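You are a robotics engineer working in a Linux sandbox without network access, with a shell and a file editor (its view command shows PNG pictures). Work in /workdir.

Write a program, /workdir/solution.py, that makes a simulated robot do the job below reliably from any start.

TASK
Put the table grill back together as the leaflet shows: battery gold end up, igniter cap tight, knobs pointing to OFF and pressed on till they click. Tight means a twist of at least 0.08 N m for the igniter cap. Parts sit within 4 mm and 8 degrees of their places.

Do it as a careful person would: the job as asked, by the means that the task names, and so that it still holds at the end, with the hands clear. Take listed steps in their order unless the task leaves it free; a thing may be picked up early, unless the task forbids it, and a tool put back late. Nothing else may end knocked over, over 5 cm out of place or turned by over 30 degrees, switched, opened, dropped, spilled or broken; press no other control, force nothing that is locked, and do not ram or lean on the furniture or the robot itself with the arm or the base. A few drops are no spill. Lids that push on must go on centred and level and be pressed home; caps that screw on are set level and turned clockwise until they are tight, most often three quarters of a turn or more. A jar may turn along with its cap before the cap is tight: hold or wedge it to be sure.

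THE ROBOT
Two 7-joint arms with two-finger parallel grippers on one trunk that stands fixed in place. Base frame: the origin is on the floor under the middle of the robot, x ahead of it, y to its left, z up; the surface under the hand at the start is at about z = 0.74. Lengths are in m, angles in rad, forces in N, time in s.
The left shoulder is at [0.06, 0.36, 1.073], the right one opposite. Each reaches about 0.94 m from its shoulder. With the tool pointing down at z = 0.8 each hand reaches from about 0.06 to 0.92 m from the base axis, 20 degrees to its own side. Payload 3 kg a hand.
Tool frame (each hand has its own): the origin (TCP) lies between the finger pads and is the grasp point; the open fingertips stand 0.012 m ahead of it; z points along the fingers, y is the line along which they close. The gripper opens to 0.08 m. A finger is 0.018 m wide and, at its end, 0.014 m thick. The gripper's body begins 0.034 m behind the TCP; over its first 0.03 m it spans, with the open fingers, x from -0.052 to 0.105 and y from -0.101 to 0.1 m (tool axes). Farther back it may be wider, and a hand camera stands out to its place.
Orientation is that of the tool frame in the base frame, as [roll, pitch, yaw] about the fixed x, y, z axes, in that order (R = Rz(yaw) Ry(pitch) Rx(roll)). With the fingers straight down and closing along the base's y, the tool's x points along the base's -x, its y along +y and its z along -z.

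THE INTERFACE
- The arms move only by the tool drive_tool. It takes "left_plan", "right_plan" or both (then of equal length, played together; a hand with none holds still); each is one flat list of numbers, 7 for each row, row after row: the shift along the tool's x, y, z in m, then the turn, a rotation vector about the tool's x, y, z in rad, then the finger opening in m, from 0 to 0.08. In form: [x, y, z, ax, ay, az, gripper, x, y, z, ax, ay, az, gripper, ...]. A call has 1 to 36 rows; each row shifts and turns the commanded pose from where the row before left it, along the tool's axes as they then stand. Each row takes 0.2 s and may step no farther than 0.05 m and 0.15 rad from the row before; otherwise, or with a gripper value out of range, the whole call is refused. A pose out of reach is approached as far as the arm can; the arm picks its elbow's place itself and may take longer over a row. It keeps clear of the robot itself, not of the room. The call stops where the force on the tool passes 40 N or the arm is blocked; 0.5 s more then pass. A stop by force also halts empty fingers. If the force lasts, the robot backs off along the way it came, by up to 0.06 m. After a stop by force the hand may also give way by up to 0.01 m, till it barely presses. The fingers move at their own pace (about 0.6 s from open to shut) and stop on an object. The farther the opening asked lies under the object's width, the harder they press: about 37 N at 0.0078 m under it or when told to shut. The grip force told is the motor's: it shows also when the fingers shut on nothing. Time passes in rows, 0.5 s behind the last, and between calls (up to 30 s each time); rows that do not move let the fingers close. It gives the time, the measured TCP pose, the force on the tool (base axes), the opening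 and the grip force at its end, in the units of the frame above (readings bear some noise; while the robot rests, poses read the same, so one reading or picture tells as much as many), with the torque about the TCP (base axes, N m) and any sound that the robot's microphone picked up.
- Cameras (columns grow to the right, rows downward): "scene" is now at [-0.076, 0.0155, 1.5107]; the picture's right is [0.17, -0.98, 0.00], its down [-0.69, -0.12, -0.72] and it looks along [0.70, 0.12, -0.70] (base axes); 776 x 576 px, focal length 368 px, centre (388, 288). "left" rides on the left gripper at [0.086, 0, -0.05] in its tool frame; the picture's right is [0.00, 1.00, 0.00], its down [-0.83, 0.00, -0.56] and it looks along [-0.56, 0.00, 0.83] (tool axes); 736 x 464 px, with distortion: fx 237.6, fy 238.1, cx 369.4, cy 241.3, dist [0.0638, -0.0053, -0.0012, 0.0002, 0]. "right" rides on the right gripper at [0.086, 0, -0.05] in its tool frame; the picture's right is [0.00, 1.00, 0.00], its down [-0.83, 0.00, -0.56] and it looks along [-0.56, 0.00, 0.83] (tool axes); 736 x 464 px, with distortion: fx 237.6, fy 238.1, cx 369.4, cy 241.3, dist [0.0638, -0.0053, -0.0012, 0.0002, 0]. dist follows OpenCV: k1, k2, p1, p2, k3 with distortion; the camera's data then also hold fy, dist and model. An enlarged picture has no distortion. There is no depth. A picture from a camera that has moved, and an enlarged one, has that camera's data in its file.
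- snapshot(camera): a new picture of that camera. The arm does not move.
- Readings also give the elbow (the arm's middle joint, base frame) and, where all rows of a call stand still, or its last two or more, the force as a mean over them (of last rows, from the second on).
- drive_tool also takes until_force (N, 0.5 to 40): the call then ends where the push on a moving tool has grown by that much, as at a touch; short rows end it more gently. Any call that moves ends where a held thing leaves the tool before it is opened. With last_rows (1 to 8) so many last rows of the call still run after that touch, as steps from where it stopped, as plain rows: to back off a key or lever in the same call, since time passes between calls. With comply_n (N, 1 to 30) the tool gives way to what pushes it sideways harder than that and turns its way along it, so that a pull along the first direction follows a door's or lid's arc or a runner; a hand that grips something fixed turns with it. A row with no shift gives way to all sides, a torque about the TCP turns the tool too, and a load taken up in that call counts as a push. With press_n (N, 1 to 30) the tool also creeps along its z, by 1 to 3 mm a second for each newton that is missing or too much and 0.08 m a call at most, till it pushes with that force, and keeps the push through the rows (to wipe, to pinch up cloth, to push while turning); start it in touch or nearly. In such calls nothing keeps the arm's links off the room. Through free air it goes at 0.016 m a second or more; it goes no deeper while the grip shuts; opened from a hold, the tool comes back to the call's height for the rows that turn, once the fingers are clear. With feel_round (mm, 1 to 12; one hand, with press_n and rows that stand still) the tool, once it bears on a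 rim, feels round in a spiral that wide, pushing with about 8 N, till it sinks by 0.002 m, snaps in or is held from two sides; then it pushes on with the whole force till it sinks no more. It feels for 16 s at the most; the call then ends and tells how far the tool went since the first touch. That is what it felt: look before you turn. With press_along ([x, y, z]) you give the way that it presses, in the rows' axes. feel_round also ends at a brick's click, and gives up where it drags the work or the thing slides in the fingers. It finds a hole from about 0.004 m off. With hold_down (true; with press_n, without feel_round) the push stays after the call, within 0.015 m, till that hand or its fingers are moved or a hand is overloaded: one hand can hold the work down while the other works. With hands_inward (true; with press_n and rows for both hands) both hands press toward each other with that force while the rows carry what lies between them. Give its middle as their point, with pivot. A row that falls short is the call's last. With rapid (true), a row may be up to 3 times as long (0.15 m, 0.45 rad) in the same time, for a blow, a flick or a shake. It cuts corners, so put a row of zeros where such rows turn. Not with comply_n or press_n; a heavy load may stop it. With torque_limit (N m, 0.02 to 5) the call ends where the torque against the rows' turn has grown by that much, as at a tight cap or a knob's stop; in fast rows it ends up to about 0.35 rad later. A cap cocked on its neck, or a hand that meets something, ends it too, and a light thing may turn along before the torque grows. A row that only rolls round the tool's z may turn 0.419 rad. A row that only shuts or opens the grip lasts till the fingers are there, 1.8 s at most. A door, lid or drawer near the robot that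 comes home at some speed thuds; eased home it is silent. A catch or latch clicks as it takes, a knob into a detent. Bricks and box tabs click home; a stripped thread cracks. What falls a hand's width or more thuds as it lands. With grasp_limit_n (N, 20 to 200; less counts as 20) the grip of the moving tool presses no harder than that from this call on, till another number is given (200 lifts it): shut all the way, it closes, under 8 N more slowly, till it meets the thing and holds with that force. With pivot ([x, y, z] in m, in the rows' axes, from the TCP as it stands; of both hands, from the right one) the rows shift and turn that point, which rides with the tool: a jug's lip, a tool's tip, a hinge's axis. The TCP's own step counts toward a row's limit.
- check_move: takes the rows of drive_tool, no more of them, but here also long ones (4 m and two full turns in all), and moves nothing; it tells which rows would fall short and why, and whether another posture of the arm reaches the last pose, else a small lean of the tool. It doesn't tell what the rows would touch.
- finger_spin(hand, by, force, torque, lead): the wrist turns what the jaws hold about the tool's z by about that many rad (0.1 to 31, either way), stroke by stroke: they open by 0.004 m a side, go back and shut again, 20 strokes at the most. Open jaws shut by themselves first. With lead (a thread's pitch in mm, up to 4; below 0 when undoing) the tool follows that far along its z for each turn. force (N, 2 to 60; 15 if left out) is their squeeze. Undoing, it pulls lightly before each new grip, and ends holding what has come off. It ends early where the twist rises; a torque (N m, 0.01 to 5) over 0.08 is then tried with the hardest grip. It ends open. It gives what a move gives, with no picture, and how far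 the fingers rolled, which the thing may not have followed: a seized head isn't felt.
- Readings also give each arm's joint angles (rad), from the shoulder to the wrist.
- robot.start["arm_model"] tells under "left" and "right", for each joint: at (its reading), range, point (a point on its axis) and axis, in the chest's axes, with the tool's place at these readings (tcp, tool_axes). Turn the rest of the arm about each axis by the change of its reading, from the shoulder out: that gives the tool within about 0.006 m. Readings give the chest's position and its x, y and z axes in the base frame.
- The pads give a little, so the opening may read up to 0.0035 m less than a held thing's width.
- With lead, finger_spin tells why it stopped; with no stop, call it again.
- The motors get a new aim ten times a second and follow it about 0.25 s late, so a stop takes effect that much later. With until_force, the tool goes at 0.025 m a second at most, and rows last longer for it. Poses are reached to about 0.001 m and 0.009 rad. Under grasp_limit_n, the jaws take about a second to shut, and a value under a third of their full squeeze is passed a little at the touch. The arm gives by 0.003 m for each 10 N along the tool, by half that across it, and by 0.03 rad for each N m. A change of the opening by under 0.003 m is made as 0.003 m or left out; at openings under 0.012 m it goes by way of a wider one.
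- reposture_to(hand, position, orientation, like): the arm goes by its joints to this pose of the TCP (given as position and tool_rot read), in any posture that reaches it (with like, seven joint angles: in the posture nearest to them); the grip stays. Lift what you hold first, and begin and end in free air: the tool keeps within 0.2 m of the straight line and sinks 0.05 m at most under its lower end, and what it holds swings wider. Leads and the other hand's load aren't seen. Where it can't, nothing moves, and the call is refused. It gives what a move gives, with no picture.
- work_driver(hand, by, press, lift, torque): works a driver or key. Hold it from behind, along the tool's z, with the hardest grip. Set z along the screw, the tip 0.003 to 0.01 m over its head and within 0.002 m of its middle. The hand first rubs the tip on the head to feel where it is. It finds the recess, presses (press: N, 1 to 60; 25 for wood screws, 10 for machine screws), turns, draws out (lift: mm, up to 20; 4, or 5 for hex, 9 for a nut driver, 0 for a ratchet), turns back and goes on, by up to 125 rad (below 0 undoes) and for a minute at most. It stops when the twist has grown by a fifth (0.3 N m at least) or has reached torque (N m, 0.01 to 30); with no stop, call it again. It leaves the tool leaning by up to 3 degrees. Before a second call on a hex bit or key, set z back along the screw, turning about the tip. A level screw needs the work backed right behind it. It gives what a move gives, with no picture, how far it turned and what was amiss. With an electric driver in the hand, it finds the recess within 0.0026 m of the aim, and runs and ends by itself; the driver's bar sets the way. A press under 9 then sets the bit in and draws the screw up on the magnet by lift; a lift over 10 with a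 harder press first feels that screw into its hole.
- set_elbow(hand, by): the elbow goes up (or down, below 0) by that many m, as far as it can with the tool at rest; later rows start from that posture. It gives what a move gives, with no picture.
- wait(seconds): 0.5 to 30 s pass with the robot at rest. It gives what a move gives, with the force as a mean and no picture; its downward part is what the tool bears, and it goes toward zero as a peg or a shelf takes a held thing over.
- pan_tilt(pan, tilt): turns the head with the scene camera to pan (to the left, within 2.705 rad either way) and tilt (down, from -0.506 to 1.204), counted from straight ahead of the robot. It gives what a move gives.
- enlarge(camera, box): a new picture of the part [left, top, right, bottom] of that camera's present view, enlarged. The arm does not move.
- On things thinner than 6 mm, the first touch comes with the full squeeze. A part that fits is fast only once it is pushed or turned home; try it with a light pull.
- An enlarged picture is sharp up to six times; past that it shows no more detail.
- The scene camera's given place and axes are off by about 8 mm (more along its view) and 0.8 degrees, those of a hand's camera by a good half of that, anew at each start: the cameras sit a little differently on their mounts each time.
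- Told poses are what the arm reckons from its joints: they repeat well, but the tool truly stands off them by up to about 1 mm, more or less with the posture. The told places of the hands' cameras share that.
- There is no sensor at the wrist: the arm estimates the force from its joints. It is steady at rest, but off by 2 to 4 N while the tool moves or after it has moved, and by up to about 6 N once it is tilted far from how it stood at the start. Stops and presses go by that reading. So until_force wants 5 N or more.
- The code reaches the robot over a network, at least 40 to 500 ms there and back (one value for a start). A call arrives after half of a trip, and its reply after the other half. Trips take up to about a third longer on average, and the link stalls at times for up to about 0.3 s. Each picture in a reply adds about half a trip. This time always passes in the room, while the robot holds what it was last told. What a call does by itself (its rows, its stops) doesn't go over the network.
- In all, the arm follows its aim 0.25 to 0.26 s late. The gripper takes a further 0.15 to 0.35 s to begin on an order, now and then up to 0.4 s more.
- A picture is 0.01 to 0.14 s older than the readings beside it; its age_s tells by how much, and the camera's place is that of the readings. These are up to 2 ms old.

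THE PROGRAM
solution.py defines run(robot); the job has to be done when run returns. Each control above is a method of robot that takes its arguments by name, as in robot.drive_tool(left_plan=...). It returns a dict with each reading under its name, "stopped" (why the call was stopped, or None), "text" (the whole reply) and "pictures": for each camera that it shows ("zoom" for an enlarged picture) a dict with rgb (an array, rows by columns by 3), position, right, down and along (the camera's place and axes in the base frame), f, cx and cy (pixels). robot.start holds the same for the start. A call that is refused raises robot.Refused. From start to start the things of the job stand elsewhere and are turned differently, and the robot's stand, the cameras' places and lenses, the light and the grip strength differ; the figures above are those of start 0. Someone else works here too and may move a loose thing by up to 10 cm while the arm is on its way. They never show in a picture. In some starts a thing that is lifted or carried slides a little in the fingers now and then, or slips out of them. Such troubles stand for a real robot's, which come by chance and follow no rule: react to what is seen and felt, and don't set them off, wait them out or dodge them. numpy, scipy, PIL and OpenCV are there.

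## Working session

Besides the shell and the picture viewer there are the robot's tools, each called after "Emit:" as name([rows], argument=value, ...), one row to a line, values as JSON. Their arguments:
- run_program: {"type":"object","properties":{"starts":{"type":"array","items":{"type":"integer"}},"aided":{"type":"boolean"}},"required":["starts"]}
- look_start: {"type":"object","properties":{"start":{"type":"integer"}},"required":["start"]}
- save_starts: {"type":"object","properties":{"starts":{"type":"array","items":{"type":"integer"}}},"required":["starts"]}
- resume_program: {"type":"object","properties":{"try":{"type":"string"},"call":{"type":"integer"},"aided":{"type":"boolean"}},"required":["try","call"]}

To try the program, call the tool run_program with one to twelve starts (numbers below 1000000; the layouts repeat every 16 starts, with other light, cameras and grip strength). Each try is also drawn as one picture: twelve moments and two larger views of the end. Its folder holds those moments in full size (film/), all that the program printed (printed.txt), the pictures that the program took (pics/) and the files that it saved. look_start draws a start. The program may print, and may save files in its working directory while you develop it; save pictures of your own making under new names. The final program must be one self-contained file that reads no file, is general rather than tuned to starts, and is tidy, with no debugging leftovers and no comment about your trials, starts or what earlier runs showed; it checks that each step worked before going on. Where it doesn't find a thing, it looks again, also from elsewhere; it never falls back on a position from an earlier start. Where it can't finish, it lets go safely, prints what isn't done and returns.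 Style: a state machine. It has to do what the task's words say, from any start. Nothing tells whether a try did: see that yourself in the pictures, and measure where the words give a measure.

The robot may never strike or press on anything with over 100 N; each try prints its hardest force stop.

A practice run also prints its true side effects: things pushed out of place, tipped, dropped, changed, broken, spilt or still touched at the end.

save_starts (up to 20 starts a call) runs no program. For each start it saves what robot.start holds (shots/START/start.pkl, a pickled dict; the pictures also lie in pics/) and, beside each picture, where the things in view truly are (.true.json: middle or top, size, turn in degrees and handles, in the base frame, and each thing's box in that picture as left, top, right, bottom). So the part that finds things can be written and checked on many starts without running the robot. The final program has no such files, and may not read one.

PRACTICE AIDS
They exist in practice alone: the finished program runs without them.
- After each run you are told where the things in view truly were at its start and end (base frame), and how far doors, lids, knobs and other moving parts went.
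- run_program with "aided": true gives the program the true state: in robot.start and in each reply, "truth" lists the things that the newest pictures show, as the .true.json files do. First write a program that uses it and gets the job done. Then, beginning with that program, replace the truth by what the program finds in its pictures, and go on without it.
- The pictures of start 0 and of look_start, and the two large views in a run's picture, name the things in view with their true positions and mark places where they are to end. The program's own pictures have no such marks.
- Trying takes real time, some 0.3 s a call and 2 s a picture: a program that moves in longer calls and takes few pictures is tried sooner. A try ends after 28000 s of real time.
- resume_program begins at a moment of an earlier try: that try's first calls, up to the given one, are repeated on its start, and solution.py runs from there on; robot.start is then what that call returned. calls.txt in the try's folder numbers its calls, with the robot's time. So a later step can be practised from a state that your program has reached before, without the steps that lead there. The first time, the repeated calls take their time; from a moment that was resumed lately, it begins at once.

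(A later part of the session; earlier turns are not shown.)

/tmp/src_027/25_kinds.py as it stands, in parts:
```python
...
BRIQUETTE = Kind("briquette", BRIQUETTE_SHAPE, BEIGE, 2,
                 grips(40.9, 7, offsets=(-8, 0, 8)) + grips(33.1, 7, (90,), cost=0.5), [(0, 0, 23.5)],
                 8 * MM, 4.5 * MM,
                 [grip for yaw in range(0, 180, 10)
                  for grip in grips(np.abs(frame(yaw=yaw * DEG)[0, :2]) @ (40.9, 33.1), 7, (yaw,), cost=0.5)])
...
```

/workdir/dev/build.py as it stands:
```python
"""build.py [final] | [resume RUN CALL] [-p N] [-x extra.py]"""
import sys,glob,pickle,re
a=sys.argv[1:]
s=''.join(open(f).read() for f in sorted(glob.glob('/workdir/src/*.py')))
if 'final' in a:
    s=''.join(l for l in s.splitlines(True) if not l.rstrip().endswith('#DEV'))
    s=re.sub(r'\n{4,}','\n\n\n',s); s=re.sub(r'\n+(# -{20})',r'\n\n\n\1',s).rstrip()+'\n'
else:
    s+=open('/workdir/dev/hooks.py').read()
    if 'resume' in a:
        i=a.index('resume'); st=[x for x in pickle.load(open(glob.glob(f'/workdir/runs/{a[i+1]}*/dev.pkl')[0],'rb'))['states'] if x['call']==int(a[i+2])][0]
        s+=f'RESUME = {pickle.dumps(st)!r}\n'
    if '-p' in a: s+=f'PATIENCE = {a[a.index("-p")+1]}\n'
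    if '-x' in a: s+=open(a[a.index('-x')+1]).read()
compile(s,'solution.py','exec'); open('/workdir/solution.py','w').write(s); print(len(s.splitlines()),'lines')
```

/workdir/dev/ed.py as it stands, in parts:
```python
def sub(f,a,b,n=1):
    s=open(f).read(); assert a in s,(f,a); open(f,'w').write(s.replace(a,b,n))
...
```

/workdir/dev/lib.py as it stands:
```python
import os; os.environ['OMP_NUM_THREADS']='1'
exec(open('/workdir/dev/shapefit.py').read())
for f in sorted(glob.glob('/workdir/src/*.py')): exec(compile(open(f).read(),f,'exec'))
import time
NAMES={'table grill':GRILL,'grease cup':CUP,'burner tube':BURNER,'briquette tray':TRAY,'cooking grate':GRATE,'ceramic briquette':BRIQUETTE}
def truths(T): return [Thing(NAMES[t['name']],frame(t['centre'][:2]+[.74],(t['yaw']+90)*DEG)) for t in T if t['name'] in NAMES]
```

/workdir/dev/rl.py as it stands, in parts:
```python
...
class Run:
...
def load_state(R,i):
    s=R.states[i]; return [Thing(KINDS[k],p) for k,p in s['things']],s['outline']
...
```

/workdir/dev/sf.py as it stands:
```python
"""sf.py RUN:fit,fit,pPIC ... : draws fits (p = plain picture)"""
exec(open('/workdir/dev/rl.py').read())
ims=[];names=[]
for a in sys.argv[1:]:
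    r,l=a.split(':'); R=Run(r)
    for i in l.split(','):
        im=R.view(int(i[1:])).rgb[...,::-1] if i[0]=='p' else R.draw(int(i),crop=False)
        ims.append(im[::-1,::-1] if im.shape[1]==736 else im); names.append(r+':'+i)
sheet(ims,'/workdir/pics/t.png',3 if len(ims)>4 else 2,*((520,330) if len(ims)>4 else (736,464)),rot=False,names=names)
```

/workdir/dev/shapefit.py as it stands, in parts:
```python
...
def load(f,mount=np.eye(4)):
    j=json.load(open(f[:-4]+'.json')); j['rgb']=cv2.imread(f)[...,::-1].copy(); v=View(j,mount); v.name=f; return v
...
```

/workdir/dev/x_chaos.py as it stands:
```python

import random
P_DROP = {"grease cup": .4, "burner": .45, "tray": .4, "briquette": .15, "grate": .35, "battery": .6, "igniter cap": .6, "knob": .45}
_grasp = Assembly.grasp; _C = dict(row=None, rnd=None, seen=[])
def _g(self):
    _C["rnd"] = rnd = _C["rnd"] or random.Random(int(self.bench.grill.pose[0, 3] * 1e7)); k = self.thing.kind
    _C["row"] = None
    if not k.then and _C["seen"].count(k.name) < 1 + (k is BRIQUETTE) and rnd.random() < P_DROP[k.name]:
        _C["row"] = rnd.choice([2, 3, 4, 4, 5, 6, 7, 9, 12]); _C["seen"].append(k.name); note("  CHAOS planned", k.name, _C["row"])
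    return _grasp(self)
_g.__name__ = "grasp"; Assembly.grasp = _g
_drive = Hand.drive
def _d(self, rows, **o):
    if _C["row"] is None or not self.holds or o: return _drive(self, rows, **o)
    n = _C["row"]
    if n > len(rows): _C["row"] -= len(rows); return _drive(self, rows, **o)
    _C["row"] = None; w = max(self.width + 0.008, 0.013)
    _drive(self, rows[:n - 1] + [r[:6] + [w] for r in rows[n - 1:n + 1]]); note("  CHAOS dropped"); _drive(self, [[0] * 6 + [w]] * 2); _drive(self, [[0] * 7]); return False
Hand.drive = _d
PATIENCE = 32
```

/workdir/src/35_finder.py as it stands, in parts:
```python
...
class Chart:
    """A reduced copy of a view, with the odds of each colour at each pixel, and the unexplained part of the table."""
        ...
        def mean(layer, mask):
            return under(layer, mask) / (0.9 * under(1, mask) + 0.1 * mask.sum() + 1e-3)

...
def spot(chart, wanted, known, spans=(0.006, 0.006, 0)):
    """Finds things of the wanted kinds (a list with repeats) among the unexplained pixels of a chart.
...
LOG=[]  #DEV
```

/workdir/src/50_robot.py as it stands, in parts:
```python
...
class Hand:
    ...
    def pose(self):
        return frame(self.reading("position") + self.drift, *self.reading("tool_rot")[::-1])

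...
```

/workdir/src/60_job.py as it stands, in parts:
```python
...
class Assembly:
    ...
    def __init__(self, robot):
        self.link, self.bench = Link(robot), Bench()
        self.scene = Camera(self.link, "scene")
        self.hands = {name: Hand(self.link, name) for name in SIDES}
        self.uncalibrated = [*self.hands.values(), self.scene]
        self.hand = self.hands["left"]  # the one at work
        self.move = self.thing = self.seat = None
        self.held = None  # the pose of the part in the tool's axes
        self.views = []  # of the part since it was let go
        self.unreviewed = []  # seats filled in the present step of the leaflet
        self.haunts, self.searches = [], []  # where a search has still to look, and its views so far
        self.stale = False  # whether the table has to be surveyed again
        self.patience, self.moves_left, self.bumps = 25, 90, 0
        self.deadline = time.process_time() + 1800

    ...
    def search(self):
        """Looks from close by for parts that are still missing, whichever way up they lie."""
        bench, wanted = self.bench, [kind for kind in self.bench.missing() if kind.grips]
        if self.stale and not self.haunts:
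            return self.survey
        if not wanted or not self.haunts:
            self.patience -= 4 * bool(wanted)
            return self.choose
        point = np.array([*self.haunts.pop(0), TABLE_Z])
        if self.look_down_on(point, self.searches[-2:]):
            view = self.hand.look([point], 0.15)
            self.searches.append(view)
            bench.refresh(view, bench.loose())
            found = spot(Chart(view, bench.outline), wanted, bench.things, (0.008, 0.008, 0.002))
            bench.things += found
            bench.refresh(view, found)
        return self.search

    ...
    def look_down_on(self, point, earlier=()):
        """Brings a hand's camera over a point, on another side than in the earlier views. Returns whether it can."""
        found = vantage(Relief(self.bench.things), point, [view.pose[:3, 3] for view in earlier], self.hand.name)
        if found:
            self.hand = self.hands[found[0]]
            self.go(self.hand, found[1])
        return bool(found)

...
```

Emit:
resume_program(try="018_start44", call=83)

```text
start 44: the program ran to its end; ended at 1472 s after 589 calls; force stops 0; side effects: none; picture: runs/028_start44/film.png
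truly, at the start (base frame, m): table grill middle [0.759, 0.132, 0.788], turned -102.0 degrees; grease cup middle [0.886, -0.22, 0.751], turned -87.0 degrees; burner tube middle [0.673, 0.441, 0.75], turned -88.0 degrees; briquette tray middle [0.848, 0.481, 0.746], turned -92.0 degrees; cooking grate middle [0.636, 0.343, 0.757], turned -88.0 degrees; ceramic briquette middle [0.632, -0.069, 0.752], turned -96.0 degrees; ceramic briquette middle [0.691, -0.055, 0.752], turned -82.0 degrees; ceramic briquette middle [0.761, -0.054, 0.752], turned -73.0 degrees; ceramic briquette middle [0.825, -0.059, 0.752], turned -71.0 degrees; burner tube middle [0.633, 0.484, 0.75], turned -82.0 degrees; briquette tray middle [0.767, 0.612, 0.746], turned -79.0 degrees; cooking grate middle [0.823, 0.359, 0.757], turned -80.0 degrees; ceramic briquette middle [0.622, -0.138, 0.752], turned -86.0 degrees; ceramic briquette middle [0.702, -0.133, 0.752], turned -51.0 degrees; ceramic briquette middle [0.76, -0.113, 0.752], turned -88.0 degrees; ceramic briquette middle [0.904, -0.085, 0.752], turned -115.0 degrees
truly, at the end (base frame, m): table grill middle [0.799, 0.119, 0.788], turned -101.0 degrees; grease cup middle [0.836, 0.111, 0.779], turned -100.0 degrees; burner tube middle [0.825, 0.057, 0.781], turned -101.0 degrees; briquette tray middle [0.846, 0.167, 0.801], turned -101.0 degrees; cooking grate middle [0.825, 0.055, 0.845], turned -101.0 degrees; ceramic briquette middle [0.904, 0.156, 0.811], turned -101.0 degrees; ceramic briquette middle [0.805, 0.059, 0.811], turned -101.0 degrees; ceramic briquette middle [0.768, 0.067, 0.811], turned -101.0 degrees; ceramic briquette middle [0.826, 0.171, 0.811], turned 80.0 degrees; burner tube middle [0.846, 0.167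, 0.781], turned -101.0 degrees; briquette tray middle [0.825, 0.056, 0.801], turned -101.0 degrees; cooking grate middle [0.846, 0.167, 0.845], turned 79.0 degrees; ceramic briquette middle [0.882, 0.043, 0.811], turned -101.0 degrees; ceramic briquette middle [0.845, 0.052, 0.811], turned -101.0 degrees; ceramic briquette middle [0.864, 0.164, 0.811], turned -100.0 degrees; ceramic briquette middle [0.789, 0.178, 0.811], turned 80.0 degrees
grasp: the grate has not come along
The grill is put together.
```

```bash
cd /workdir && cp -r src /tmp/src_029 && python3 dev/build.py -x dev/x_chaos.py
```

```text
2203 lines
```

Emit:
run_program(starts=[5121,5123,5128,5129,5130,5132,5133,5135])

```text
start 5121: the program crashed; ended at 2047 s after 762 calls; force stops 0; side effects: none; picture: runs/029_start5121/film.png
truly, at the start (base frame, m): table grill middle [0.738, 0.197, 0.788], turned -93.0 degrees; grease cup middle [0.814, -0.166, 0.751], turned -83.0 degrees; burner tube middle [0.598, 0.492, 0.75], turned -87.0 degrees; briquette tray middle [0.828, 0.533, 0.746], turned -78.0 degrees; cooking grate middle [0.61, 0.404, 0.757], turned -81.0 degrees; ceramic briquette middle [0.592, -0.024, 0.752], turned -98.0 degrees; ceramic briquette middle [0.683, -0.018, 0.752], turned -96.0 degrees; ceramic briquette middle [0.749, 0.003, 0.752], turned -81.0 degrees; ceramic briquette middle [0.807, 0.028, 0.752], turned -59.0 degrees; burner tube middle [0.684, 0.605, 0.75], turned -100.0 degrees; briquette tray middle [0.861, 0.638, 0.746], turned -80.0 degrees; cooking grate middle [0.824, 0.416, 0.757], turned -82.0 degrees; ceramic briquette middle [0.599, -0.094, 0.752], turned -65.0 degrees; ceramic briquette middle [0.655, -0.092, 0.752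], turned -82.0 degrees; ceramic briquette middle [0.716, -0.08, 0.752], turned -108.0 degrees; ceramic briquette middle [0.85, -0.081, 0.752], turned -66.0 degrees
truly, at the end (base frame, m): table grill middle [0.738, 0.197, 0.788], turned -93.0 degrees; grease cup middle [0.775, 0.194, 0.779], turned 87.0 degrees; burner tube middle [0.778, 0.251, 0.781], turned -93.0 degrees; briquette tray middle [0.772, 0.138, 0.801], turned -93.0 degrees; cooking grate middle [0.61, 0.404, 0.757], turned -81.0 degrees; ceramic briquette middle [0.834, 0.248, 0.811], turned -93.0 degrees; ceramic briquette middle [0.64, 0.145, 0.815], turned -68.0 degrees; ceramic briquette middle [0.752, 0.138, 0.811], turned -93.0 degrees; ceramic briquette middle [0.757, 0.253, 0.811], turned 88.0 degrees; burner tube middle [0.772, 0.138, 0.781], turned -93.0 degrees; briquette tray middle [0.777, 0.252, 0.801], turned -93.0 degrees; cooking grate middle [0.824, 0.416, 0.757], turned -82.0 degrees; ceramic briquette middle [0.713, 0.14, 0.811], turned 88.0 degrees; ceramic briquette middle [0.79, 0.136, 0.811], turned 87.0 degrees; ceramic briquette middle [0.828, 0.135, 0.811], turned -92.0 degrees; ceramic briquette middle [0.719, 0.253, 0.811], turned 88.0 degrees
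carry: the burner has not arrived
carry: the tray has not arrived
carry: the briquette has not arrived
choose: no briquette is in sight
choose: no briquette is in sight
choose: no briquette is in sight
crash: RuntimeError('watchdog 1200 2796')

start 5123: the program ran to its end; ended at 1529 s after 687 calls; force stops 0; side effects: none; picture: runs/029_start5123/film.png
truly, at the start (base frame, m): table grill middle [0.743, 0.15, 0.788], turned -82.0 degrees; grease cup middle [0.897, -0.217, 0.751], turned -91.0 degrees; burner tube middle [0.645, 0.463, 0.75], turned -87.0 degrees; briquette tray middle [0.822, 0.48, 0.746], turned -86.0 degrees; cooking grate middle [0.635, 0.369, 0.757], turned -92.0 degrees; ceramic briquette middle [0.593, -0.034, 0.752], turned -98.0 degrees; ceramic briquette middle [0.693, -0.041, 0.752], turned -82.0 degrees; ceramic briquette middle [0.752, -0.033, 0.752], turned -60.0 degrees; ceramic briquette middle [0.825, -0.022, 0.752], turned -100.0 degrees; burner tube middle [0.619, 0.518, 0.75], turned -89.0 degrees; briquette tray middle [0.715, 0.609, 0.746], turned -60.0 degrees; cooking grate middle [0.869, 0.372, 0.757], turned -88.0 degrees; ceramic briquette middle [0.623, -0.141, 0.752], turned -98.0 degrees; ceramic briquette middle [0.685, -0.142, 0.752], turned -95.0 degrees; ceramic briquette middle [0.748, -0.101, 0.752], turned -92.0 degrees; ceramic briquette middle [0.829, -0.105, 0.752], turned -96.0 degrees
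truly, at the end (base frame, m): table grill middle [0.743, 0.15, 0.788], turned -82.0 degrees; grease cup middle [0.781, 0.155, 0.779], turned -82.0 degrees; burner tube middle [0.788, 0.099, 0.781], turned -81.0 degrees; briquette tray middle [0.772, 0.212, 0.801], turned -82.0 degrees; cooking grate middle [0.788, 0.099, 0.845], turned -81.0 degrees; ceramic briquette middle [0.847, 0.107, 0.811], turned -82.0 degrees; ceramic briquette middle [0.77, 0.096, 0.811], turned 98.0 degrees; ceramic briquette middle [0.753, 0.209, 0.811], turned -82.0 degrees; ceramic briquette middle [0.79, 0.214, 0.811], turned 98.0 degrees; burner tube middle [0.772, 0.212, 0.781], turned -81.0 degrees; briquette tray middle [0.789, 0.099, 0.801], turned -82.0 degrees; cooking grate middle [0.773, 0.211, 0.845], turned 99.0 degrees; ceramic briquette middle [0.808, 0.102, 0.811], turned -82.0 degrees; ceramic briquette middle [0.83, 0.221, 0.811], turned -82.0 degrees; ceramic briquette middle [0.715, 0.203, 0.811], turned -81.0 degrees; ceramic briquette middle [0.732, 0.091, 0.811], turned -82.0 degrees
approach: the burner is no longer where it was
grasp: the briquette has not come along
grasp: the briquette has not come along
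carry: the grate has not arrived
grasp: the igniter cap has not come along
grasp: the knob has not come along
The grill is put together.

start 5128: the program ran to its end; ended at 1720 s after 717 calls; force stops 0; side effects: none; picture: runs/029_start5128/film.png
truly, at the start (base frame, m): table grill middle [0.726, 0.081, 0.788], turned -88.0 degrees; grease cup middle [0.834, -0.205, 0.751], turned -95.0 degrees; burner tube middle [0.638, 0.438, 0.75], turned -92.0 degrees; briquette tray middle [0.856, 0.452, 0.746], turned -97.0 degrees; cooking grate middle [0.636, 0.332, 0.757], turned -89.0 degrees; ceramic briquette middle [0.602, -0.097, 0.752], turned -95.0 degrees; ceramic briquette middle [0.683, -0.085, 0.752], turned -76.0 degrees; ceramic briquette middle [0.768, -0.074, 0.752], turned -93.0 degrees; ceramic briquette middle [0.853, -0.076, 0.752], turned -105.0 degrees; burner tube middle [0.671, 0.511, 0.75], turned -99.0 degrees; briquette tray middle [0.862, 0.567, 0.746], turned -104.0 degrees; cooking grate middle [0.85, 0.33, 0.757], turned -99.0 degrees; ceramic briquette middle [0.596, -0.158, 0.752], turned -101.0 degrees; ceramic briquette middle [0.655, -0.165, 0.752], turned -72.0 degrees; ceramic briquette middle [0.757, -0.141, 0.752], turned -78.0 degrees; ceramic briquette middle [0.835, -0.141, 0.752], turned -79.0 degrees
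truly, at the end (base frame, m): table grill middle [0.726, 0.081, 0.788], turned -88.0 degrees; grease cup middle [0.765, 0.082, 0.779], turned -88.0 degrees; burner tube middle [0.762, 0.139, 0.781], turned -88.0 degrees; briquette tray middle [0.765, 0.026, 0.801], turned -88.0 degrees; cooking grate middle [0.766, 0.025, 0.845], turned -88.0 degrees; ceramic briquette middle [0.746, 0.025, 0.811], turned -88.0 degrees; ceramic briquette middle [0.703, 0.136, 0.811], turned 92.0 degrees; ceramic briquette middle [0.74, 0.138, 0.811], turned -88.0 degrees; ceramic briquette middle [0.779, 0.14, 0.811], turned -88.0 degrees; burner tube middle [0.766, 0.026, 0.781], turned -88.0 degrees; briquette tray middle [0.761, 0.139, 0.801], turned -88.0 degrees; cooking grate middle [0.761, 0.14, 0.845], turned 92.0 degrees; ceramic briquette middle [0.819, 0.141, 0.811], turned -88.0 degrees; ceramic briquette middle [0.822, 0.028, 0.811], turned -88.0 degrees; ceramic briquette middle [0.706, 0.024, 0.811], turned 92.0 degrees; ceramic briquette middle [0.783, 0.027, 0.811], turned -88.0 degrees
carry: the burner has not arrived
grasp: the briquette has not come along
The briquette is not in its seat yet.
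grasp: the briquette has not come along
check_spot: the briquette is not where it was let go
grasp: the grate has not come along
carry: the battery has not arrived
carry: the igniter cap has not arrived
The grill is put together.

start 5129: the program crashed; ended at 3472 s after 1501 calls; force stops 0; side effects: none; picture: runs/029_start5129/film.png
truly, at the start (base frame, m): table grill middle [0.705, 0.201, 0.788], turned -87.0 degrees; grease cup middle [0.849, -0.147, 0.751], turned -93.0 degrees; burner tube middle [0.612, 0.508, 0.75], turned -79.0 degrees; briquette tray middle [0.794, 0.528, 0.746], turned -84.0 degrees; cooking grate middle [0.636, 0.413, 0.757], turned -83.0 degrees; ceramic briquette middle [0.622, 0.026, 0.752], turned -101.0 degrees; ceramic briquette middle [0.682, 0.011, 0.752], turned -75.0 degrees; ceramic briquette middle [0.763, 0.008, 0.752], turned -107.0 degrees; ceramic briquette middle [0.854, 0.026, 0.752], turned -111.0 degrees; burner tube middle [0.616, 0.559, 0.75], turned -85.0 degrees; briquette tray middle [0.706, 0.65, 0.746], turned -106.0 degrees; cooking grate middle [0.828, 0.42, 0.757], turned -82.0 degrees; ceramic briquette middle [0.621, -0.043, 0.752], turned -93.0 degrees; ceramic briquette middle [0.707, -0.08, 0.752], turned -79.0 degrees; ceramic briquette middle [0.763, -0.056, 0.752], turned -78.0 degrees; ceramic briquette middle [0.862, -0.053, 0.752], turned -94.0 degrees
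truly, at the end (base frame, m): table grill middle [0.705, 0.201, 0.788], turned -87.0 degrees; grease cup middle [0.742, 0.203, 0.779], turned 94.0 degrees; burner tube middle [0.74, 0.26, 0.781], turned -87.0 degrees; briquette tray middle [0.739, 0.261, 0.801], turned -86.0 degrees; cooking grate middle [0.756, 0.148, 0.851], turned -88.0 degrees; ceramic briquette middle [0.719, 0.259, 0.811], turned -86.0 degrees; ceramic briquette middle [0.795, 0.264, 0.811], turned -86.0 degrees; ceramic briquette middle [0.68, 0.256, 0.811], turned -86.0 degrees; ceramic briquette middle [0.758, 0.262, 0.811], turned -86.0 degrees; burner tube middle [0.746, 0.146, 0.781], turned -87.0 degrees; briquette tray middle [0.746, 0.148, 0.801], turned -87.0 degrees; cooking grate middle [0.814, 0.197, 0.852], turned -21.0 degrees; ceramic briquette middle [0.689, 0.145, 0.811], turned 93.0 degrees; ceramic briquette middle [0.803, 0.152, 0.811], turned -87.0 degrees; ceramic briquette middle [0.726, 0.147, 0.811], turned -87.0 degrees; ceramic briquette middle [0.766, 0.148, 0.811], turned -86.0 degrees
grasp: the burner has not come along
grasp: the tray has not come along
carry: the tray has not arrived
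carry: the tray has not arrived
grasp: the tray has not come along
carry: the briquette has not arrived
carry: the grate has not arrived
The grate is not in its seat yet.
aim: the grate cannot be put in as it is held now
The grate is not in its seat yet.
carry: the grate has slipped in the fingers
The grate is not in its seat yet.
aim: the grate cannot be put in as it is held now
The grate is not in its seat yet.
aim: the grate cannot be put in as it is held now
The grate is not in its seat yet.
The grate is not in its seat yet.
The grate is not in its seat yet.
The grate is not in its seat yet.
The grate is not in its seat yet.
The grate is not in its seat yet.
The grate is not in its seat yet.
The grate is not in its seat yet.
The grate is not in its seat yet.
The grate is not in its seat yet.
The grate is not in its seat yet.
The grate is not in its seat yet.
The grate is not in its seat yet.
The grate is not in its seat yet.
The grate is not in its seat yet.
The grate is not in its seat yet.
crash: RuntimeError('watchdog 554 4318')

start 5130: the program ran to its end; ended at 1294 s after 516 calls; force stops 0; side effects: none; picture: runs/029_start5130/film.png
truly, at the start (base frame, m): table grill middle [0.74, 0.19, 0.788], turned -89.0 degrees; grease cup middle [0.821, -0.154, 0.751], turned -98.0 degrees; burner tube middle [0.58, 0.506, 0.75], turned -89.0 degrees; briquette tray middle [0.791, 0.555, 0.746], turned -86.0 degrees; cooking grate middle [0.625, 0.388, 0.757], turned -83.0 degrees; ceramic briquette middle [0.587, 0.011, 0.752], turned -107.0 degrees; ceramic briquette middle [0.662, -0.007, 0.752], turned -55.0 degrees; ceramic briquette middle [0.753, 0.01, 0.752], turned -103.0 degrees; ceramic briquette middle [0.866,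 0.025, 0.752], turned -77.0 degrees; burner tube middle [0.577, 0.578, 0.75], turned -76.0 degrees; briquette tray middle [0.668, 0.689, 0.746], turned -104.0 degrees; cooking grate middle [0.838, 0.435, 0.757], turned -71.0 degrees; ceramic briquette middle [0.603, -0.073, 0.752], turned -95.0 degrees; ceramic briquette middle [0.66, -0.079, 0.752], turned -90.0 degrees; ceramic briquette middle [0.751, -0.077, 0.752], turned -76.0 degrees; ceramic briquette middle [0.817, -0.065, 0.752], turned -74.0 degrees
truly, at the end (base frame, m): table grill middle [0.74, 0.19, 0.788], turned -89.0 degrees; grease cup middle [0.777, 0.191, 0.779], turned 92.0 degrees; burner tube middle [0.592, 0.68, 0.756], turned 67.0 degrees; briquette tray middle [0.791, 0.555, 0.746], turned -86.0 degrees; cooking grate middle [0.546, 0.659, 0.757], turned -105.0 degrees; ceramic briquette middle [0.587, 0.011, 0.752], turned -107.0 degrees; ceramic briquette middle [0.662, -0.007, 0.752], turned -55.0 degrees; ceramic briquette middle [0.753, 0.01, 0.752], turned -103.0 degrees; ceramic briquette middle [0.866, 0.025, 0.752], turned -77.0 degrees; burner tube middle [0.779, 0.134, 0.781], turned -89.0 degrees; briquette tray middle [0.695, 0.74, 0.746], turned -150.0 degrees; cooking grate middle [0.838, 0.435, 0.757], turned -71.0 degrees; ceramic briquette middle [0.603, -0.073, 0.752], turned -95.0 degrees; ceramic briquette middle [0.66, -0.079, 0.752], turned -90.0 degrees; ceramic briquette middle [0.751, -0.077, 0.752], turned -76.0 degrees; ceramic briquette middle [0.817, -0.065, 0.752], turned -74.0 degrees
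carry: the grease cup has not arrived
carry: the burner has not arrived
approach: the burner is no longer where it was
approach: the burner is no longer where it was
approach: the burner is no longer where it was
approach: the burner is no longer where it was
approach: the burner is no longer where it was
carry: the grate has not arrived
grasp: the tray has not come along
choose: there is no way to move the burner
choose: there is no way to move the burner
approach: the burner is no longer where it was
choose: there is no way to move the burner
approach: the burner is no longer where it was
choose: there is no way to move the burner
approach: the burner is no longer where it was
Not fitted: burner, tray, tray, briquette, briquette, briquette, briquette, briquette, briquette, briquette, briquette, grate, grate, battery, igniter cap, knob, knob.

start 5132: the program did not end by itself; ended at 1782 s after 821 calls; force stops 0; side effects: none; picture: runs/029_start5132/film.png
truly, at the start (base frame, m): table grill middle [0.759, 0.132, 0.788], turned -102.0 degrees; grease cup middle [0.886, -0.22, 0.751], turned -87.0 degrees; burner tube middle [0.673, 0.441, 0.75], turned -88.0 degrees; briquette tray middle [0.848, 0.481, 0.746], turned -92.0 degrees; cooking grate middle [0.636, 0.343, 0.757], turned -88.0 degrees; ceramic briquette middle [0.632, -0.069, 0.752], turned -96.0 degrees; ceramic briquette middle [0.691, -0.055, 0.752], turned -82.0 degrees; ceramic briquette middle [0.761, -0.054, 0.752], turned -73.0 degrees; ceramic briquette middle [0.825, -0.059, 0.752], turned -71.0 degrees; burner tube middle [0.633, 0.484, 0.75], turned -82.0 degrees; briquette tray middle [0.767, 0.612, 0.746], turned -79.0 degrees; cooking grate middle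 [0.823, 0.359, 0.757], turned -80.0 degrees; ceramic briquette middle [0.622, -0.138, 0.752], turned -86.0 degrees; ceramic briquette middle [0.702, -0.133, 0.752], turned -51.0 degrees; ceramic briquette middle [0.76, -0.113, 0.752], turned -88.0 degrees; ceramic briquette middle [0.904, -0.085, 0.752], turned -115.0 degrees
truly, at the end (base frame, m): table grill middle [0.759, 0.132, 0.788], turned -102.0 degrees; grease cup middle [0.797, 0.124, 0.779], turned 78.0 degrees; burner tube middle [0.785, 0.068, 0.781], turned -102.0 degrees; briquette tray middle [0.808, 0.179, 0.801], turned -101.0 degrees; cooking grate middle [0.636, 0.343, 0.757], turned -89.0 degrees; ceramic briquette middle [0.826, 0.177, 0.811], turned -101.0 degrees; ceramic briquette middle [0.727, 0.08, 0.811], turned -102.0 degrees; ceramic briquette middle [0.736, 0.04, 0.788], turned 171.0 degrees; ceramic briquette middle [0.75, 0.191, 0.811], turned 79.0 degrees; burner tube middle [0.807, 0.179, 0.781], turned -102.0 degrees; briquette tray middle [0.784, 0.068, 0.801], turned -101.0 degrees; cooking grate middle [0.823, 0.359, 0.757], turned -80.0 degrees; ceramic briquette middle [0.841, 0.058, 0.811], turned -100.0 degrees; ceramic briquette middle [0.864, 0.168, 0.811], turned 78.0 degrees; ceramic briquette middle [0.803, 0.065, 0.811], turned -100.0 degrees; ceramic briquette middle [0.766, 0.072, 0.811], turned -101.0 degrees
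grasp: the tray has not come along
grasp: something is in the way beside the briquette
The briquette is not in its seat yet.
grasp: the briquette has not come along
carry: the briquette has not arrived
choose: no briquette is in sight
choose: no briquette is in sight

start 5133: the program ran to its end; ended at 1505 s after 669 calls; force stops 0; side effects: none; picture: runs/029_start5133/film.png
truly, at the start (base frame, m): table grill middle [0.784, 0.116, 0.788], turned -72.0 degrees; grease cup middle [0.937, -0.235, 0.751], turned -107.0 degrees; burner tube middle [0.658, 0.438, 0.75], turned -77.0 degrees; briquette tray middle [0.849, 0.468, 0.746], turned -86.0 degrees; cooking grate middle [0.668, 0.328, 0.757], turned -85.0 degrees; ceramic briquette middle [0.638, -0.074, 0.752], turned -80.0 degrees; ceramic briquette middle [0.709, -0.09, 0.752], turned -91.0 degrees; ceramic briquette middle [0.795, -0.077, 0.752], turned -82.0 degrees; ceramic briquette middle [0.894, -0.076, 0.752], turned -58.0 degrees; burner tube middle [0.674, 0.493, 0.75], turned -86.0 degrees; briquette tray middle [0.837, 0.584, 0.746], turned -108.0 degrees; cooking grate middle [0.851, 0.35, 0.757], turned -95.0 degrees; ceramic briquette middle [0.633, -0.158, 0.752], turned -85.0 degrees; ceramic briquette middle [0.729, -0.149, 0.752], turned -87.0 degrees; ceramic briquette middle [0.802, -0.146, 0.752], turned -78.0 degrees; ceramic briquette middle [0.886, -0.163, 0.752], turned -70.0 degrees
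truly, at the end (base frame, m): table grill middle [0.784, 0.116, 0.788], turned -72.0 degrees; grease cup middle [0.819, 0.128, 0.779], turned -72.0 degrees; burner tube middle [0.801, 0.182, 0.781], turned -72.0 degrees; briquette tray middle [0.837, 0.074, 0.801], turned -72.0 degrees; cooking grate middle [0.836, 0.073, 0.845], turned -72.0 degrees; ceramic briquette middle [0.893, 0.091, 0.811], turned -72.0 degrees; ceramic briquette middle [0.857, 0.198, 0.811], turned -73.0 degrees; ceramic briquette middle [0.746, 0.162, 0.811], turned -72.0 degrees; ceramic briquette middle [0.783, 0.175, 0.811], turned 109.0 degrees; burner tube middle [0.836, 0.074, 0.781], turned -72.0 degrees; briquette tray middle [0.802, 0.181, 0.801], turned -72.0 degrees; cooking grate middle [0.803, 0.181, 0.845], turned 108.0 degrees; ceramic briquette middle [0.856, 0.079, 0.811], turned -72.0 degrees; ceramic briquette middle [0.821, 0.187, 0.811], turned -72.0 degrees; ceramic briquette middle [0.782, 0.056, 0.811], turned -72.0 degrees; ceramic briquette middle [0.818, 0.067, 0.811], turned -72.0 degrees
grasp: the tray has not come along
grasp: the briquette has not come along
grasp: the battery has not come along
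grasp: the knob has not come along
The grill is put together.

start 5135: the program crashed; ended at 2860 s after 918 calls; force stops 0; side effects: none; picture: runs/029_start5135/film.png
truly, at the start (base frame, m): table grill middle [0.709, 0.092, 0.788], turned -89.0 degrees; grease cup middle [0.807, -0.272, 0.751], turned -84.0 degrees; burner tube middle [0.701, 0.417, 0.75], turned -109.0 degrees; briquette tray middle [0.88, 0.418, 0.746], turned -85.0 degrees; cooking grate middle [0.675, 0.308, 0.757], turned -86.0 degrees; ceramic briquette middle [0.595, -0.099, 0.752], turned -92.0 degrees; ceramic briquette middle [0.679, -0.078, 0.752], turned -70.0 degrees; ceramic briquette middle [0.751, -0.092, 0.752], turned -106.0 degrees; ceramic briquette middle [0.873, -0.085, 0.752], turned -57.0 degrees; burner tube middle [0.685, 0.487, 0.75], turned -85.0 degrees; briquette tray middle [0.824, 0.565, 0.746], turned -104.0 degrees; cooking grate middle [0.87, 0.29, 0.757], turned -87.0 degrees; ceramic briquette middle [0.623, -0.162, 0.752], turned -93.0 degrees; ceramic briquette middle [0.687, -0.168, 0.752], turned -83.0 degrees; ceramic briquette middle [0.752, -0.175, 0.752], turned -116.0 degrees; ceramic briquette middle [0.819, -0.152, 0.752], turned -113.0 degrees
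truly, at the end (base frame, m): table grill middle [0.709, 0.092, 0.788], turned -89.0 degrees; grease cup middle [0.746, 0.093, 0.779], turned -89.0 degrees; burner tube middle [0.748, 0.035, 0.781], turned -89.0 degrees; briquette tray middle [0.748, 0.037, 0.801], turned -89.0 degrees; cooking grate middle [0.747, 0.035, 0.845], turned -89.0 degrees; ceramic briquette middle [0.728, 0.037, 0.811], turned -89.0 degrees; ceramic briquette middle [0.726, 0.148, 0.811], turned 91.0 degrees; ceramic briquette middle [0.689, 0.147, 0.811], turned 91.0 degrees; ceramic briquette middle [0.765, 0.149, 0.811], turned 91.0 degrees; burner tube middle [0.747, 0.149, 0.781], turned -89.0 degrees; briquette tray middle [0.746, 0.148, 0.801], turned 91.0 degrees; cooking grate middle [0.859, 0.234, 0.797], turned -93.0 degrees; ceramic briquette middle [0.803, 0.149, 0.811], turned 91.0 degrees; ceramic briquette middle [0.804, 0.038, 0.811], turned -89.0 degrees; ceramic briquette middle [0.766, 0.036, 0.811], turned -89.0 degrees; ceramic briquette middle [0.689, 0.036, 0.811], turned -89.0 degrees
grasp: the burner has not come along
grasp: the tray has not come along
carry: the briquette has not arrived
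carry: the grate has not arrived
choose: there is no way to move the grate
approach: the grate is no longer where it was
approach: the grate is no longer where it was
approach: the grate is no longer where it was
approach: the grate is no longer where it was
approach: the grate is no longer where it was
choose: there is no way to move the grate
choose: no grate is in sight
choose: no grate is in sight
crash: RuntimeError('watchdog 1213 3251')
```

```bash
cd /workdir; tail -5 runs/029_start5132/log.txt | cut -c1-200; tail -3 runs/029_start5132/calls.txt | cut -c1-200; cat runs/029_start5132/printed.txt | tail -3; ls runs/029_start5132; python3 - <<'E'
import cv2,glob,numpy as np
ims=[]
for s in (5121,5129,5130,5132,5135):
    im=cv2.imread(f'/workdir/runs/029_start{s}/film.png'); print(im.shape)
    f=sorted(glob.glob(f'/workdir/runs/029_start{s}/film/*'))[-1]; print(f,cv2.imread(f).shape)
E
for s in 5121 5129 5130 5132 5135; do echo == $s; grep -n "CHAOS d\|held thing left" runs/029_start$s/log.txt | tail -3 | cut -c1-60; done
```

```text
SEARCH after call 818
  c819 t1781 l 17  z=169.8 w=0.0 F [0.8 2.3 0.2] e1.29 j3=-0.1  left joints allow a turn about the tool's z of: [3.316, -3.316]
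     err [-0.6  0.8 -0.2] [-3. -3.  0.]
  missing ['briquette'] [] cpu 0
SEARCH after call 821
819 1781.0 s drive_tool
820 1782.0 s wait
821 1782.1 s enlarge
carry: the briquette has not arrived
choose: no briquette is in sight
choose: no briquette is in sight
calls.txt
film
film.png
log.txt
pics
printed.txt
solution.py
(1000, 1280, 3)
/workdir/runs/029_start5121/film/11_2047s.png (400, 640, 3)
(1000, 1280, 3)
/workdir/runs/029_start5129/film/11_3472s.png (400, 640, 3)
(1000, 1280, 3)
/workdir/runs/029_start5130/film/11_1294s.png (400, 640, 3)
(1000, 1280, 3)
/workdir/runs/029_start5132/film/11_1782s.png (400, 640, 3)
(1000, 1280, 3)
/workdir/runs/029_start5135/film/11_2860s.png (400, 640, 3)
== 5121
239:  CHAOS dropped
351:  CHAOS dropped
632:  CHAOS dropped
== 5129
396:  c224 t487 l 4  z=56.5 w=39.5 F [-1.4 -2.1 -3.5] e1.20 
543:  c301 t648 l 27  z=134.9 w=19.6 F [-1.1 -4.7 -2.4] e1.1
948:  CHAOS dropped
== 5130
233:  CHAOS dropped
551:  CHAOS dropped
629:  CHAOS dropped
== 5132
209:  CHAOS dropped
675:  CHAOS dropped
854:  CHAOS dropped
== 5135
217:  CHAOS dropped
505:  CHAOS dropped
860:  CHAOS dropped
```

```bash
cd /workdir && ls -la --time-style=full-iso runs/029_start5132 runs/029_start5121 | grep "log.txt\|calls.txt\|film.png"; ls runs/029_start5132/pics | sort -n | tail -2; grep -o "cpu [0-9]*" runs/029_start5132/log.txt | awk '{s+=$2} END {print s}'; free -m; cat > /tmp/a.py <<'E'
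exec(open('/workdir/dev/rl.py').read())
import resource,faulthandler; faulthandler.dump_traceback_later(100,exit=True)
resource.setrlimit(resource.RLIMIT_AS,(6e9.__int__(),)*2)
R=Run('027_start60'); 
i=[i for i,s in enumerate(R.states) if sum(x is not None for x in s['seats'])==13][0]
th,ol=load_state(R,i)
v=load('/workdir/runs/029_start5132/pics/821_zoom.png',np.eye(4)); v.hand='left'
t0=time.time(); c=Chart(v,ol); print(c.scale,c.open.mean(),v.f,v.pose[:3,3]); print(spot(c,[BRIQUETTE],th,(.008,.008,.002)),LOG,time.time()-t0,resource.getrusage(0).ru_maxrss/1e3)
cv2.imwrite('pics/t.png',v.rgb[::-1,::-1,::-1])
E
python3 /tmp/a.py
```

```text
-rw-r--r--   1 agent agent   16005 1970-01-01 00:00:00.000000000 +0000 calls.txt
-rw-r--r--   1 agent agent 1679194 1970-01-01 00:00:00.000000000 +0000 film.png
-rw-r--r--   1 agent agent   97984 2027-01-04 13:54:52.418098677 +0000 log.txt
-rw-r--r--   1 agent agent   17256 1970-01-01 00:00:00.000000000 +0000 calls.txt
-rw-r--r--   1 agent agent 1650985 1970-01-01 00:00:00.000000000 +0000 film.png
-rw-r--r--   1 agent agent  100709 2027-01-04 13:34:40.278054374 +0000 log.txt
885_zoom.json
885_zoom.png
194
               total        used        free      shared  buff/cache   available
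Mem:            3984         392        3484          13         349        3592
Swap:              0           0           0Traceback (most recent call last):
  File "/tmp/a.py", line 7, in <module>
    v=load('/workdir/runs/029_start5132/pics/821_zoom.png',np.eye(4)); v.hand='left'
  File "<string>", line 5, in load
FileNotFoundError: [Errno 2] No such file or directory: '/workdir/runs/029_start5132/pics/821_zoom.json'
```

View /workdir/pics/t.png

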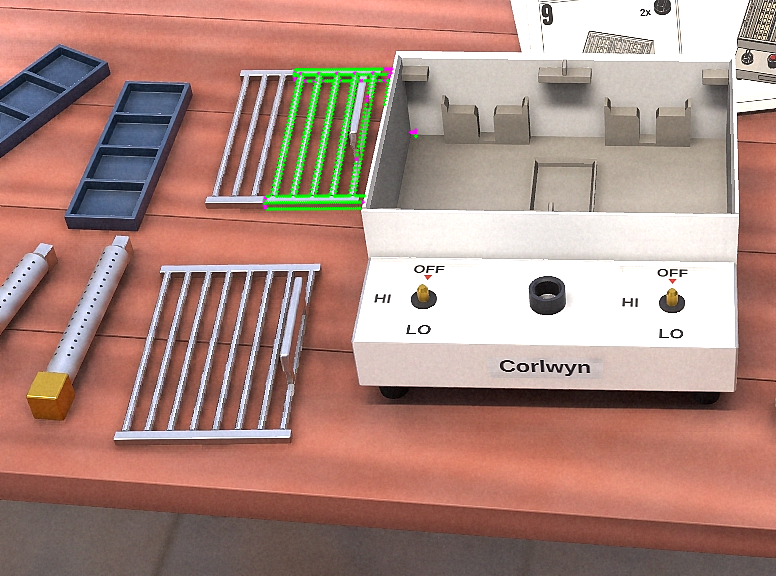

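```bash
cd /workdir && sed -i 's/821_zoom/885_zoom/' /tmp/a.py && python3 /tmp/a.py 2>&1 | tail -20 | cut -c1-250; sed -n 60,223p src/10_geometry.py | grep -n "cache" ; dmesg 2>/dev/null | tail -3; cat /sys/fs/cgroup/memory.events 2>/dev/null
```

```text
825.2738694861988 0.41478026 362.7 [0.558 0.753 0.961]
[] [] 0.07041192054748535 135.692
151:    @functools.cache
```

```bash
cd /workdir && python3 - <<'E'
exec(open('/workdir/dev/ed.py').read())
f='src/60_job.py'
sub(f,'self.look_down_on(point, self.searches[-2:])','self.look_down_on(point, self.searches)')
sub(f,'self.searches.append(view)','self.searches = self.searches[-1:] + [view]')
sub(f,'and its views so far','and its last two views')
E
for s in 5121:632 5129:948 5130:233 5135:860 5132:854; do echo == $s; tail -n +${s#*:} runs/029_start${s%:*}/log.txt | grep -m4 "fit\|missing" | cut -c1-260; done
```

```text
== 5121:632
   fit121 pic90 knob s=0.96 mm [0.6 0.1 0.1] deg [0.  0.  0.1]
  missing ['briquette'] [] cpu 1
  missing ['briquette'] [] cpu 0
   fit122 pic91 grill s=0.79 mm [ 0.   0.2 -0.1] deg [ 0.   0.  -0.4]
== 5129:948
  missing ['grate'] [] cpu 6
  missing ['grate'] [] cpu 0
   fit201 pic145 grill s=0.83 mm [ 0.  -0.1 -0. ] deg [ 0.   0.  -0.1]
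   fit202 pic146 table s=0.87 mm [-2.5 -2.2 -3.9] deg [-0.1  0.1  0.3]
== 5130:233
   fit63 pic39 grate s=0.86 mm [-0.1 -0.3 -0.5] deg [0.  0.  0.2]
   fit64 pic39 burner -y s=0.89 mm [-1.9  2.6  4.4] deg [ 8.3  0.7 -1. ]
  missing [] [('burner -y', 0.95, np.float32(1.26), 0.75, [0.665, 0.395, 0.74, 0], '-y:1.26/0.75 -z:1.07/0.63 +y:1.06/0.62')] cpu 5
  missing [] [] cpu 0
== 5135:860
  missing ['grate'] [] cpu 46
  missing ['grate'] [] cpu 0
   fit183 pic115 grill s=0.86 mm [ 0.1 -0.  -0.2] deg [ 0.   0.  -0.5]
   fit184 pic116 table s=0.82 mm [-0.3 -0.5  0.3] deg [-0.2 -1.   0.2]
== 5132:854
  missing ['briquette'] [] cpu 0
  missing ['briquette'] [] cpu 0
   fit171 pic114 grill s=0.86 mm [-0.  -0.1 -0.2] deg [ 0.   0.  -0.3]
   fit172 pic115 table s=0.89 mm [ 0.3 -0.8  0.5] deg [ 0.1 -0.9 -0.4]
```

```bash
cd /workdir && python3 dev/sf.py 029_start5121:p90,p91 029_start5129:p144,p145 029_start5130:64 029_start5135:p114,p115; python3 dev/lg.py 029_start5130 | sed -n '8,60p' | cut -c1-150
```

```text
78 grease cup l w36 l-15 r0 x-9  up0 cpu 1 |AP .98 |CA .86 |AI .90 |CH .87 |CH .96 x-1.1
98 burner l w18 l-0 r-8 x-14  up7 cpu 3 |AP .89 |CA .80 z-2.2 |CA .81 z-1.9 |CA .50 x-9 z-5.7 P-2 |CA .62 x-9.9 z-2.4 |AI .78 |CH .85 |CH .74 |CH .74 
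116 burner l w18 l-0 r8 x-14  up7 cpu 1 |AP .90
   ! CHAOS planned burner 12
   ! c124 t274 l 8 z=132.5 w=25.3 F [0.4 0.3 -1.9] e1.32 j3=0 | heard: thud
   ! TROUBLE the burner has not arrived |SE .86 |SE .89 x-1.9 y2.6 z4.4 R8.3 Y-1 |SU .87 |SU .88
138 grate l w5 l5 r0 x-12  up0 RELAY cpu 3 |AP .84 |CA .70 |CA .70 |CA .42 |CA .42 |CH .79 z-1.5 |CH .79 z-1.5
154 burner -y l w0 l6 r-7 x-0  up0 RELAY cpu 4 |AP .15 x7.6 y-5.1 z9.1 Y7.5
   ! TROUBLE the burner is no longer where it was |SU .86 |SU .88
169 grate l w5 l-0 r0 x0  up0 RELAY cpu 2 |AP .83 |CA .64 |CA .64 |CA .54 x-17.1 z-3 |CA .46 x13.4 z-1.2 |CH .78 z-1.5 |CH .78 z-1.5
185 burner l w18 l-0 r8 x0  up7 cpu 1 |AP .11 x16.4 y-17.4
   ! TROUBLE the burner is no longer where it was |SE .93 z-2 |SU .86 |SU .87
200 grate l w5 l-0 r0 x0  up0 RELAY cpu 2 |AP .82 |CA .66 |CA .66 |CA .48 x-15.2 z-1.7 R1 |CA .46 x15.9 z-2.5 R1.6 |CH .75 z-1.8 |CH .75 z-1.8
216 burner l w18 l-0 r8 x-28  up7 cpu 1 |AP 8 x17.9 y-13.1 Y-4.7
   ! TROUBLE the burner is no longer where it was |SU .86 |SU .88
231 grate l w5 l-0 r0 x0  up0 RELAY cpu 2 |AP .80 |CA .62 |CA .62 |CA .38 |CA .46 x15.6 z2.1 |CH .67 z-1.4 |CH .67 z-1.4
247 burner l w18 l-5 r8 x-14  up8 cpu 1 |AP .12 x4 y-8.9
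   ! TROUBLE the burner is no longer where it was |SU .86 |SU .86
263 grate l w5 l-0 r0 x0  up0 RELAY cpu 3 |AP .88 |CA .60 |CA .60 |CA .48 x12.2 z-1.1 |CA .44 |CH .75 z-1.7 |CH .75 z-1.7
279 burner l w18 l-0 r8 x14  up7 cpu 2 |AP .16 x13 y-4.9
   ! TROUBLE the burner is no longer where it was |SU .86 |SU .89
294 grate l w5 l-0 r0 x-12  up0 RELAY cpu 2 |AP .79
   ! CHAOS planned grate 6
   ! TROUBLE the grate has not arrived |SE .98 z-1.9 |SU .86 |SU .88 |SE .74 z-1.9 |SE .77
322 grate l w5 l15 r0 x1  up0 RELAY cpu 2 |AP .84 |CA .77 |CA .77 |CA .42 |CA .52 |CH .79 z-1.1 |CH .79 z-1.1
338 tray l w50 l-0 r0 x0  up0 RELAY cpu 3 |AP .91
   ! CHAOS planned tray 2
   ! TROUBLE the tray has not come along |SE .79 x1 |SE .90 |SU .86 |SU .88
359 tray l w50 l5 r0 x-0  up0 RELAY cpu 2 |AP .95 |CA .94 |CH .92
   ! TROUBLE there is no way to move the burner |SU .86 |SU .88 x-1
387 grate l w5 l-10 r0 x13  up0 RELAY cpu 2 |AP .87 |CA .73 z1 |CA .73 z1 |CA .48 |CA .52 x15.9 z3.5 |CH .77 z-2 |CH .77 z-2
403 tray l w50 l-0 r0 x-15  up0 RELAY cpu 2 |AP .97
406 tray l w50 l-20 r0 x62  up0 RELAY cpu 2 |AP .99
   ! TROUBLE there is no way to move the burner |SE .97 y1.2 |SU .86 |SU .87 x-1
423 burner l w18 l15 r-8 x-43  up0 RELAY cpu 2 |AP .54 y-5.5
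   ! TROUBLE the burner is no longer where it was |SE .94 x1.1 z-1.8 |SE .76 z-1.5 |SE .89 |SU .86 |SU .88 x-1
438 grate l w5 l-0 r0 x0  up0 RELAY cpu 3 |AP .83 |CA .65 |CA .65 |CA .48 x-16.9 z-1.5 R1.1 |CA .44 x14.7 z-1.3 |CH .65 z-1.8 |CH .65 z-1.8
   ! TROUBLE there is no way to move the burner |SE .94 x1.1 y1.4 z-2 |SE .99 y1 |SU .86 |SU .88 x-1
466 burner l w18 l-0 r-8 x-42  up0 RELAY cpu 2 |AP .60 x-3.6 z3.9
   ! TROUBLE the burner is no longer where it was |SE .81 |SU .86 |SU .88 x-1
481 grate l w5 l-5 r0 x0  up0 RELAY cpu 2 |AP .84 |CA .63 |CA .63 |CA .50 x-16.6 z-4.5 R1.3 |CA .43 |CH .77 z-1.8 |CH .77 z-1.8
   ! TROUBLE there is no way to move the burner |SE .87 x-1 y1.5 z-1.3 |SU .86 |SU .87 x-1
509 burner l w18 l15 r-8 x-29  up0 RELAY cpu 2 |AP .51 x-12.4 z7.2 R3.8
   ! TROUBLE the burner is no longer where it was
```

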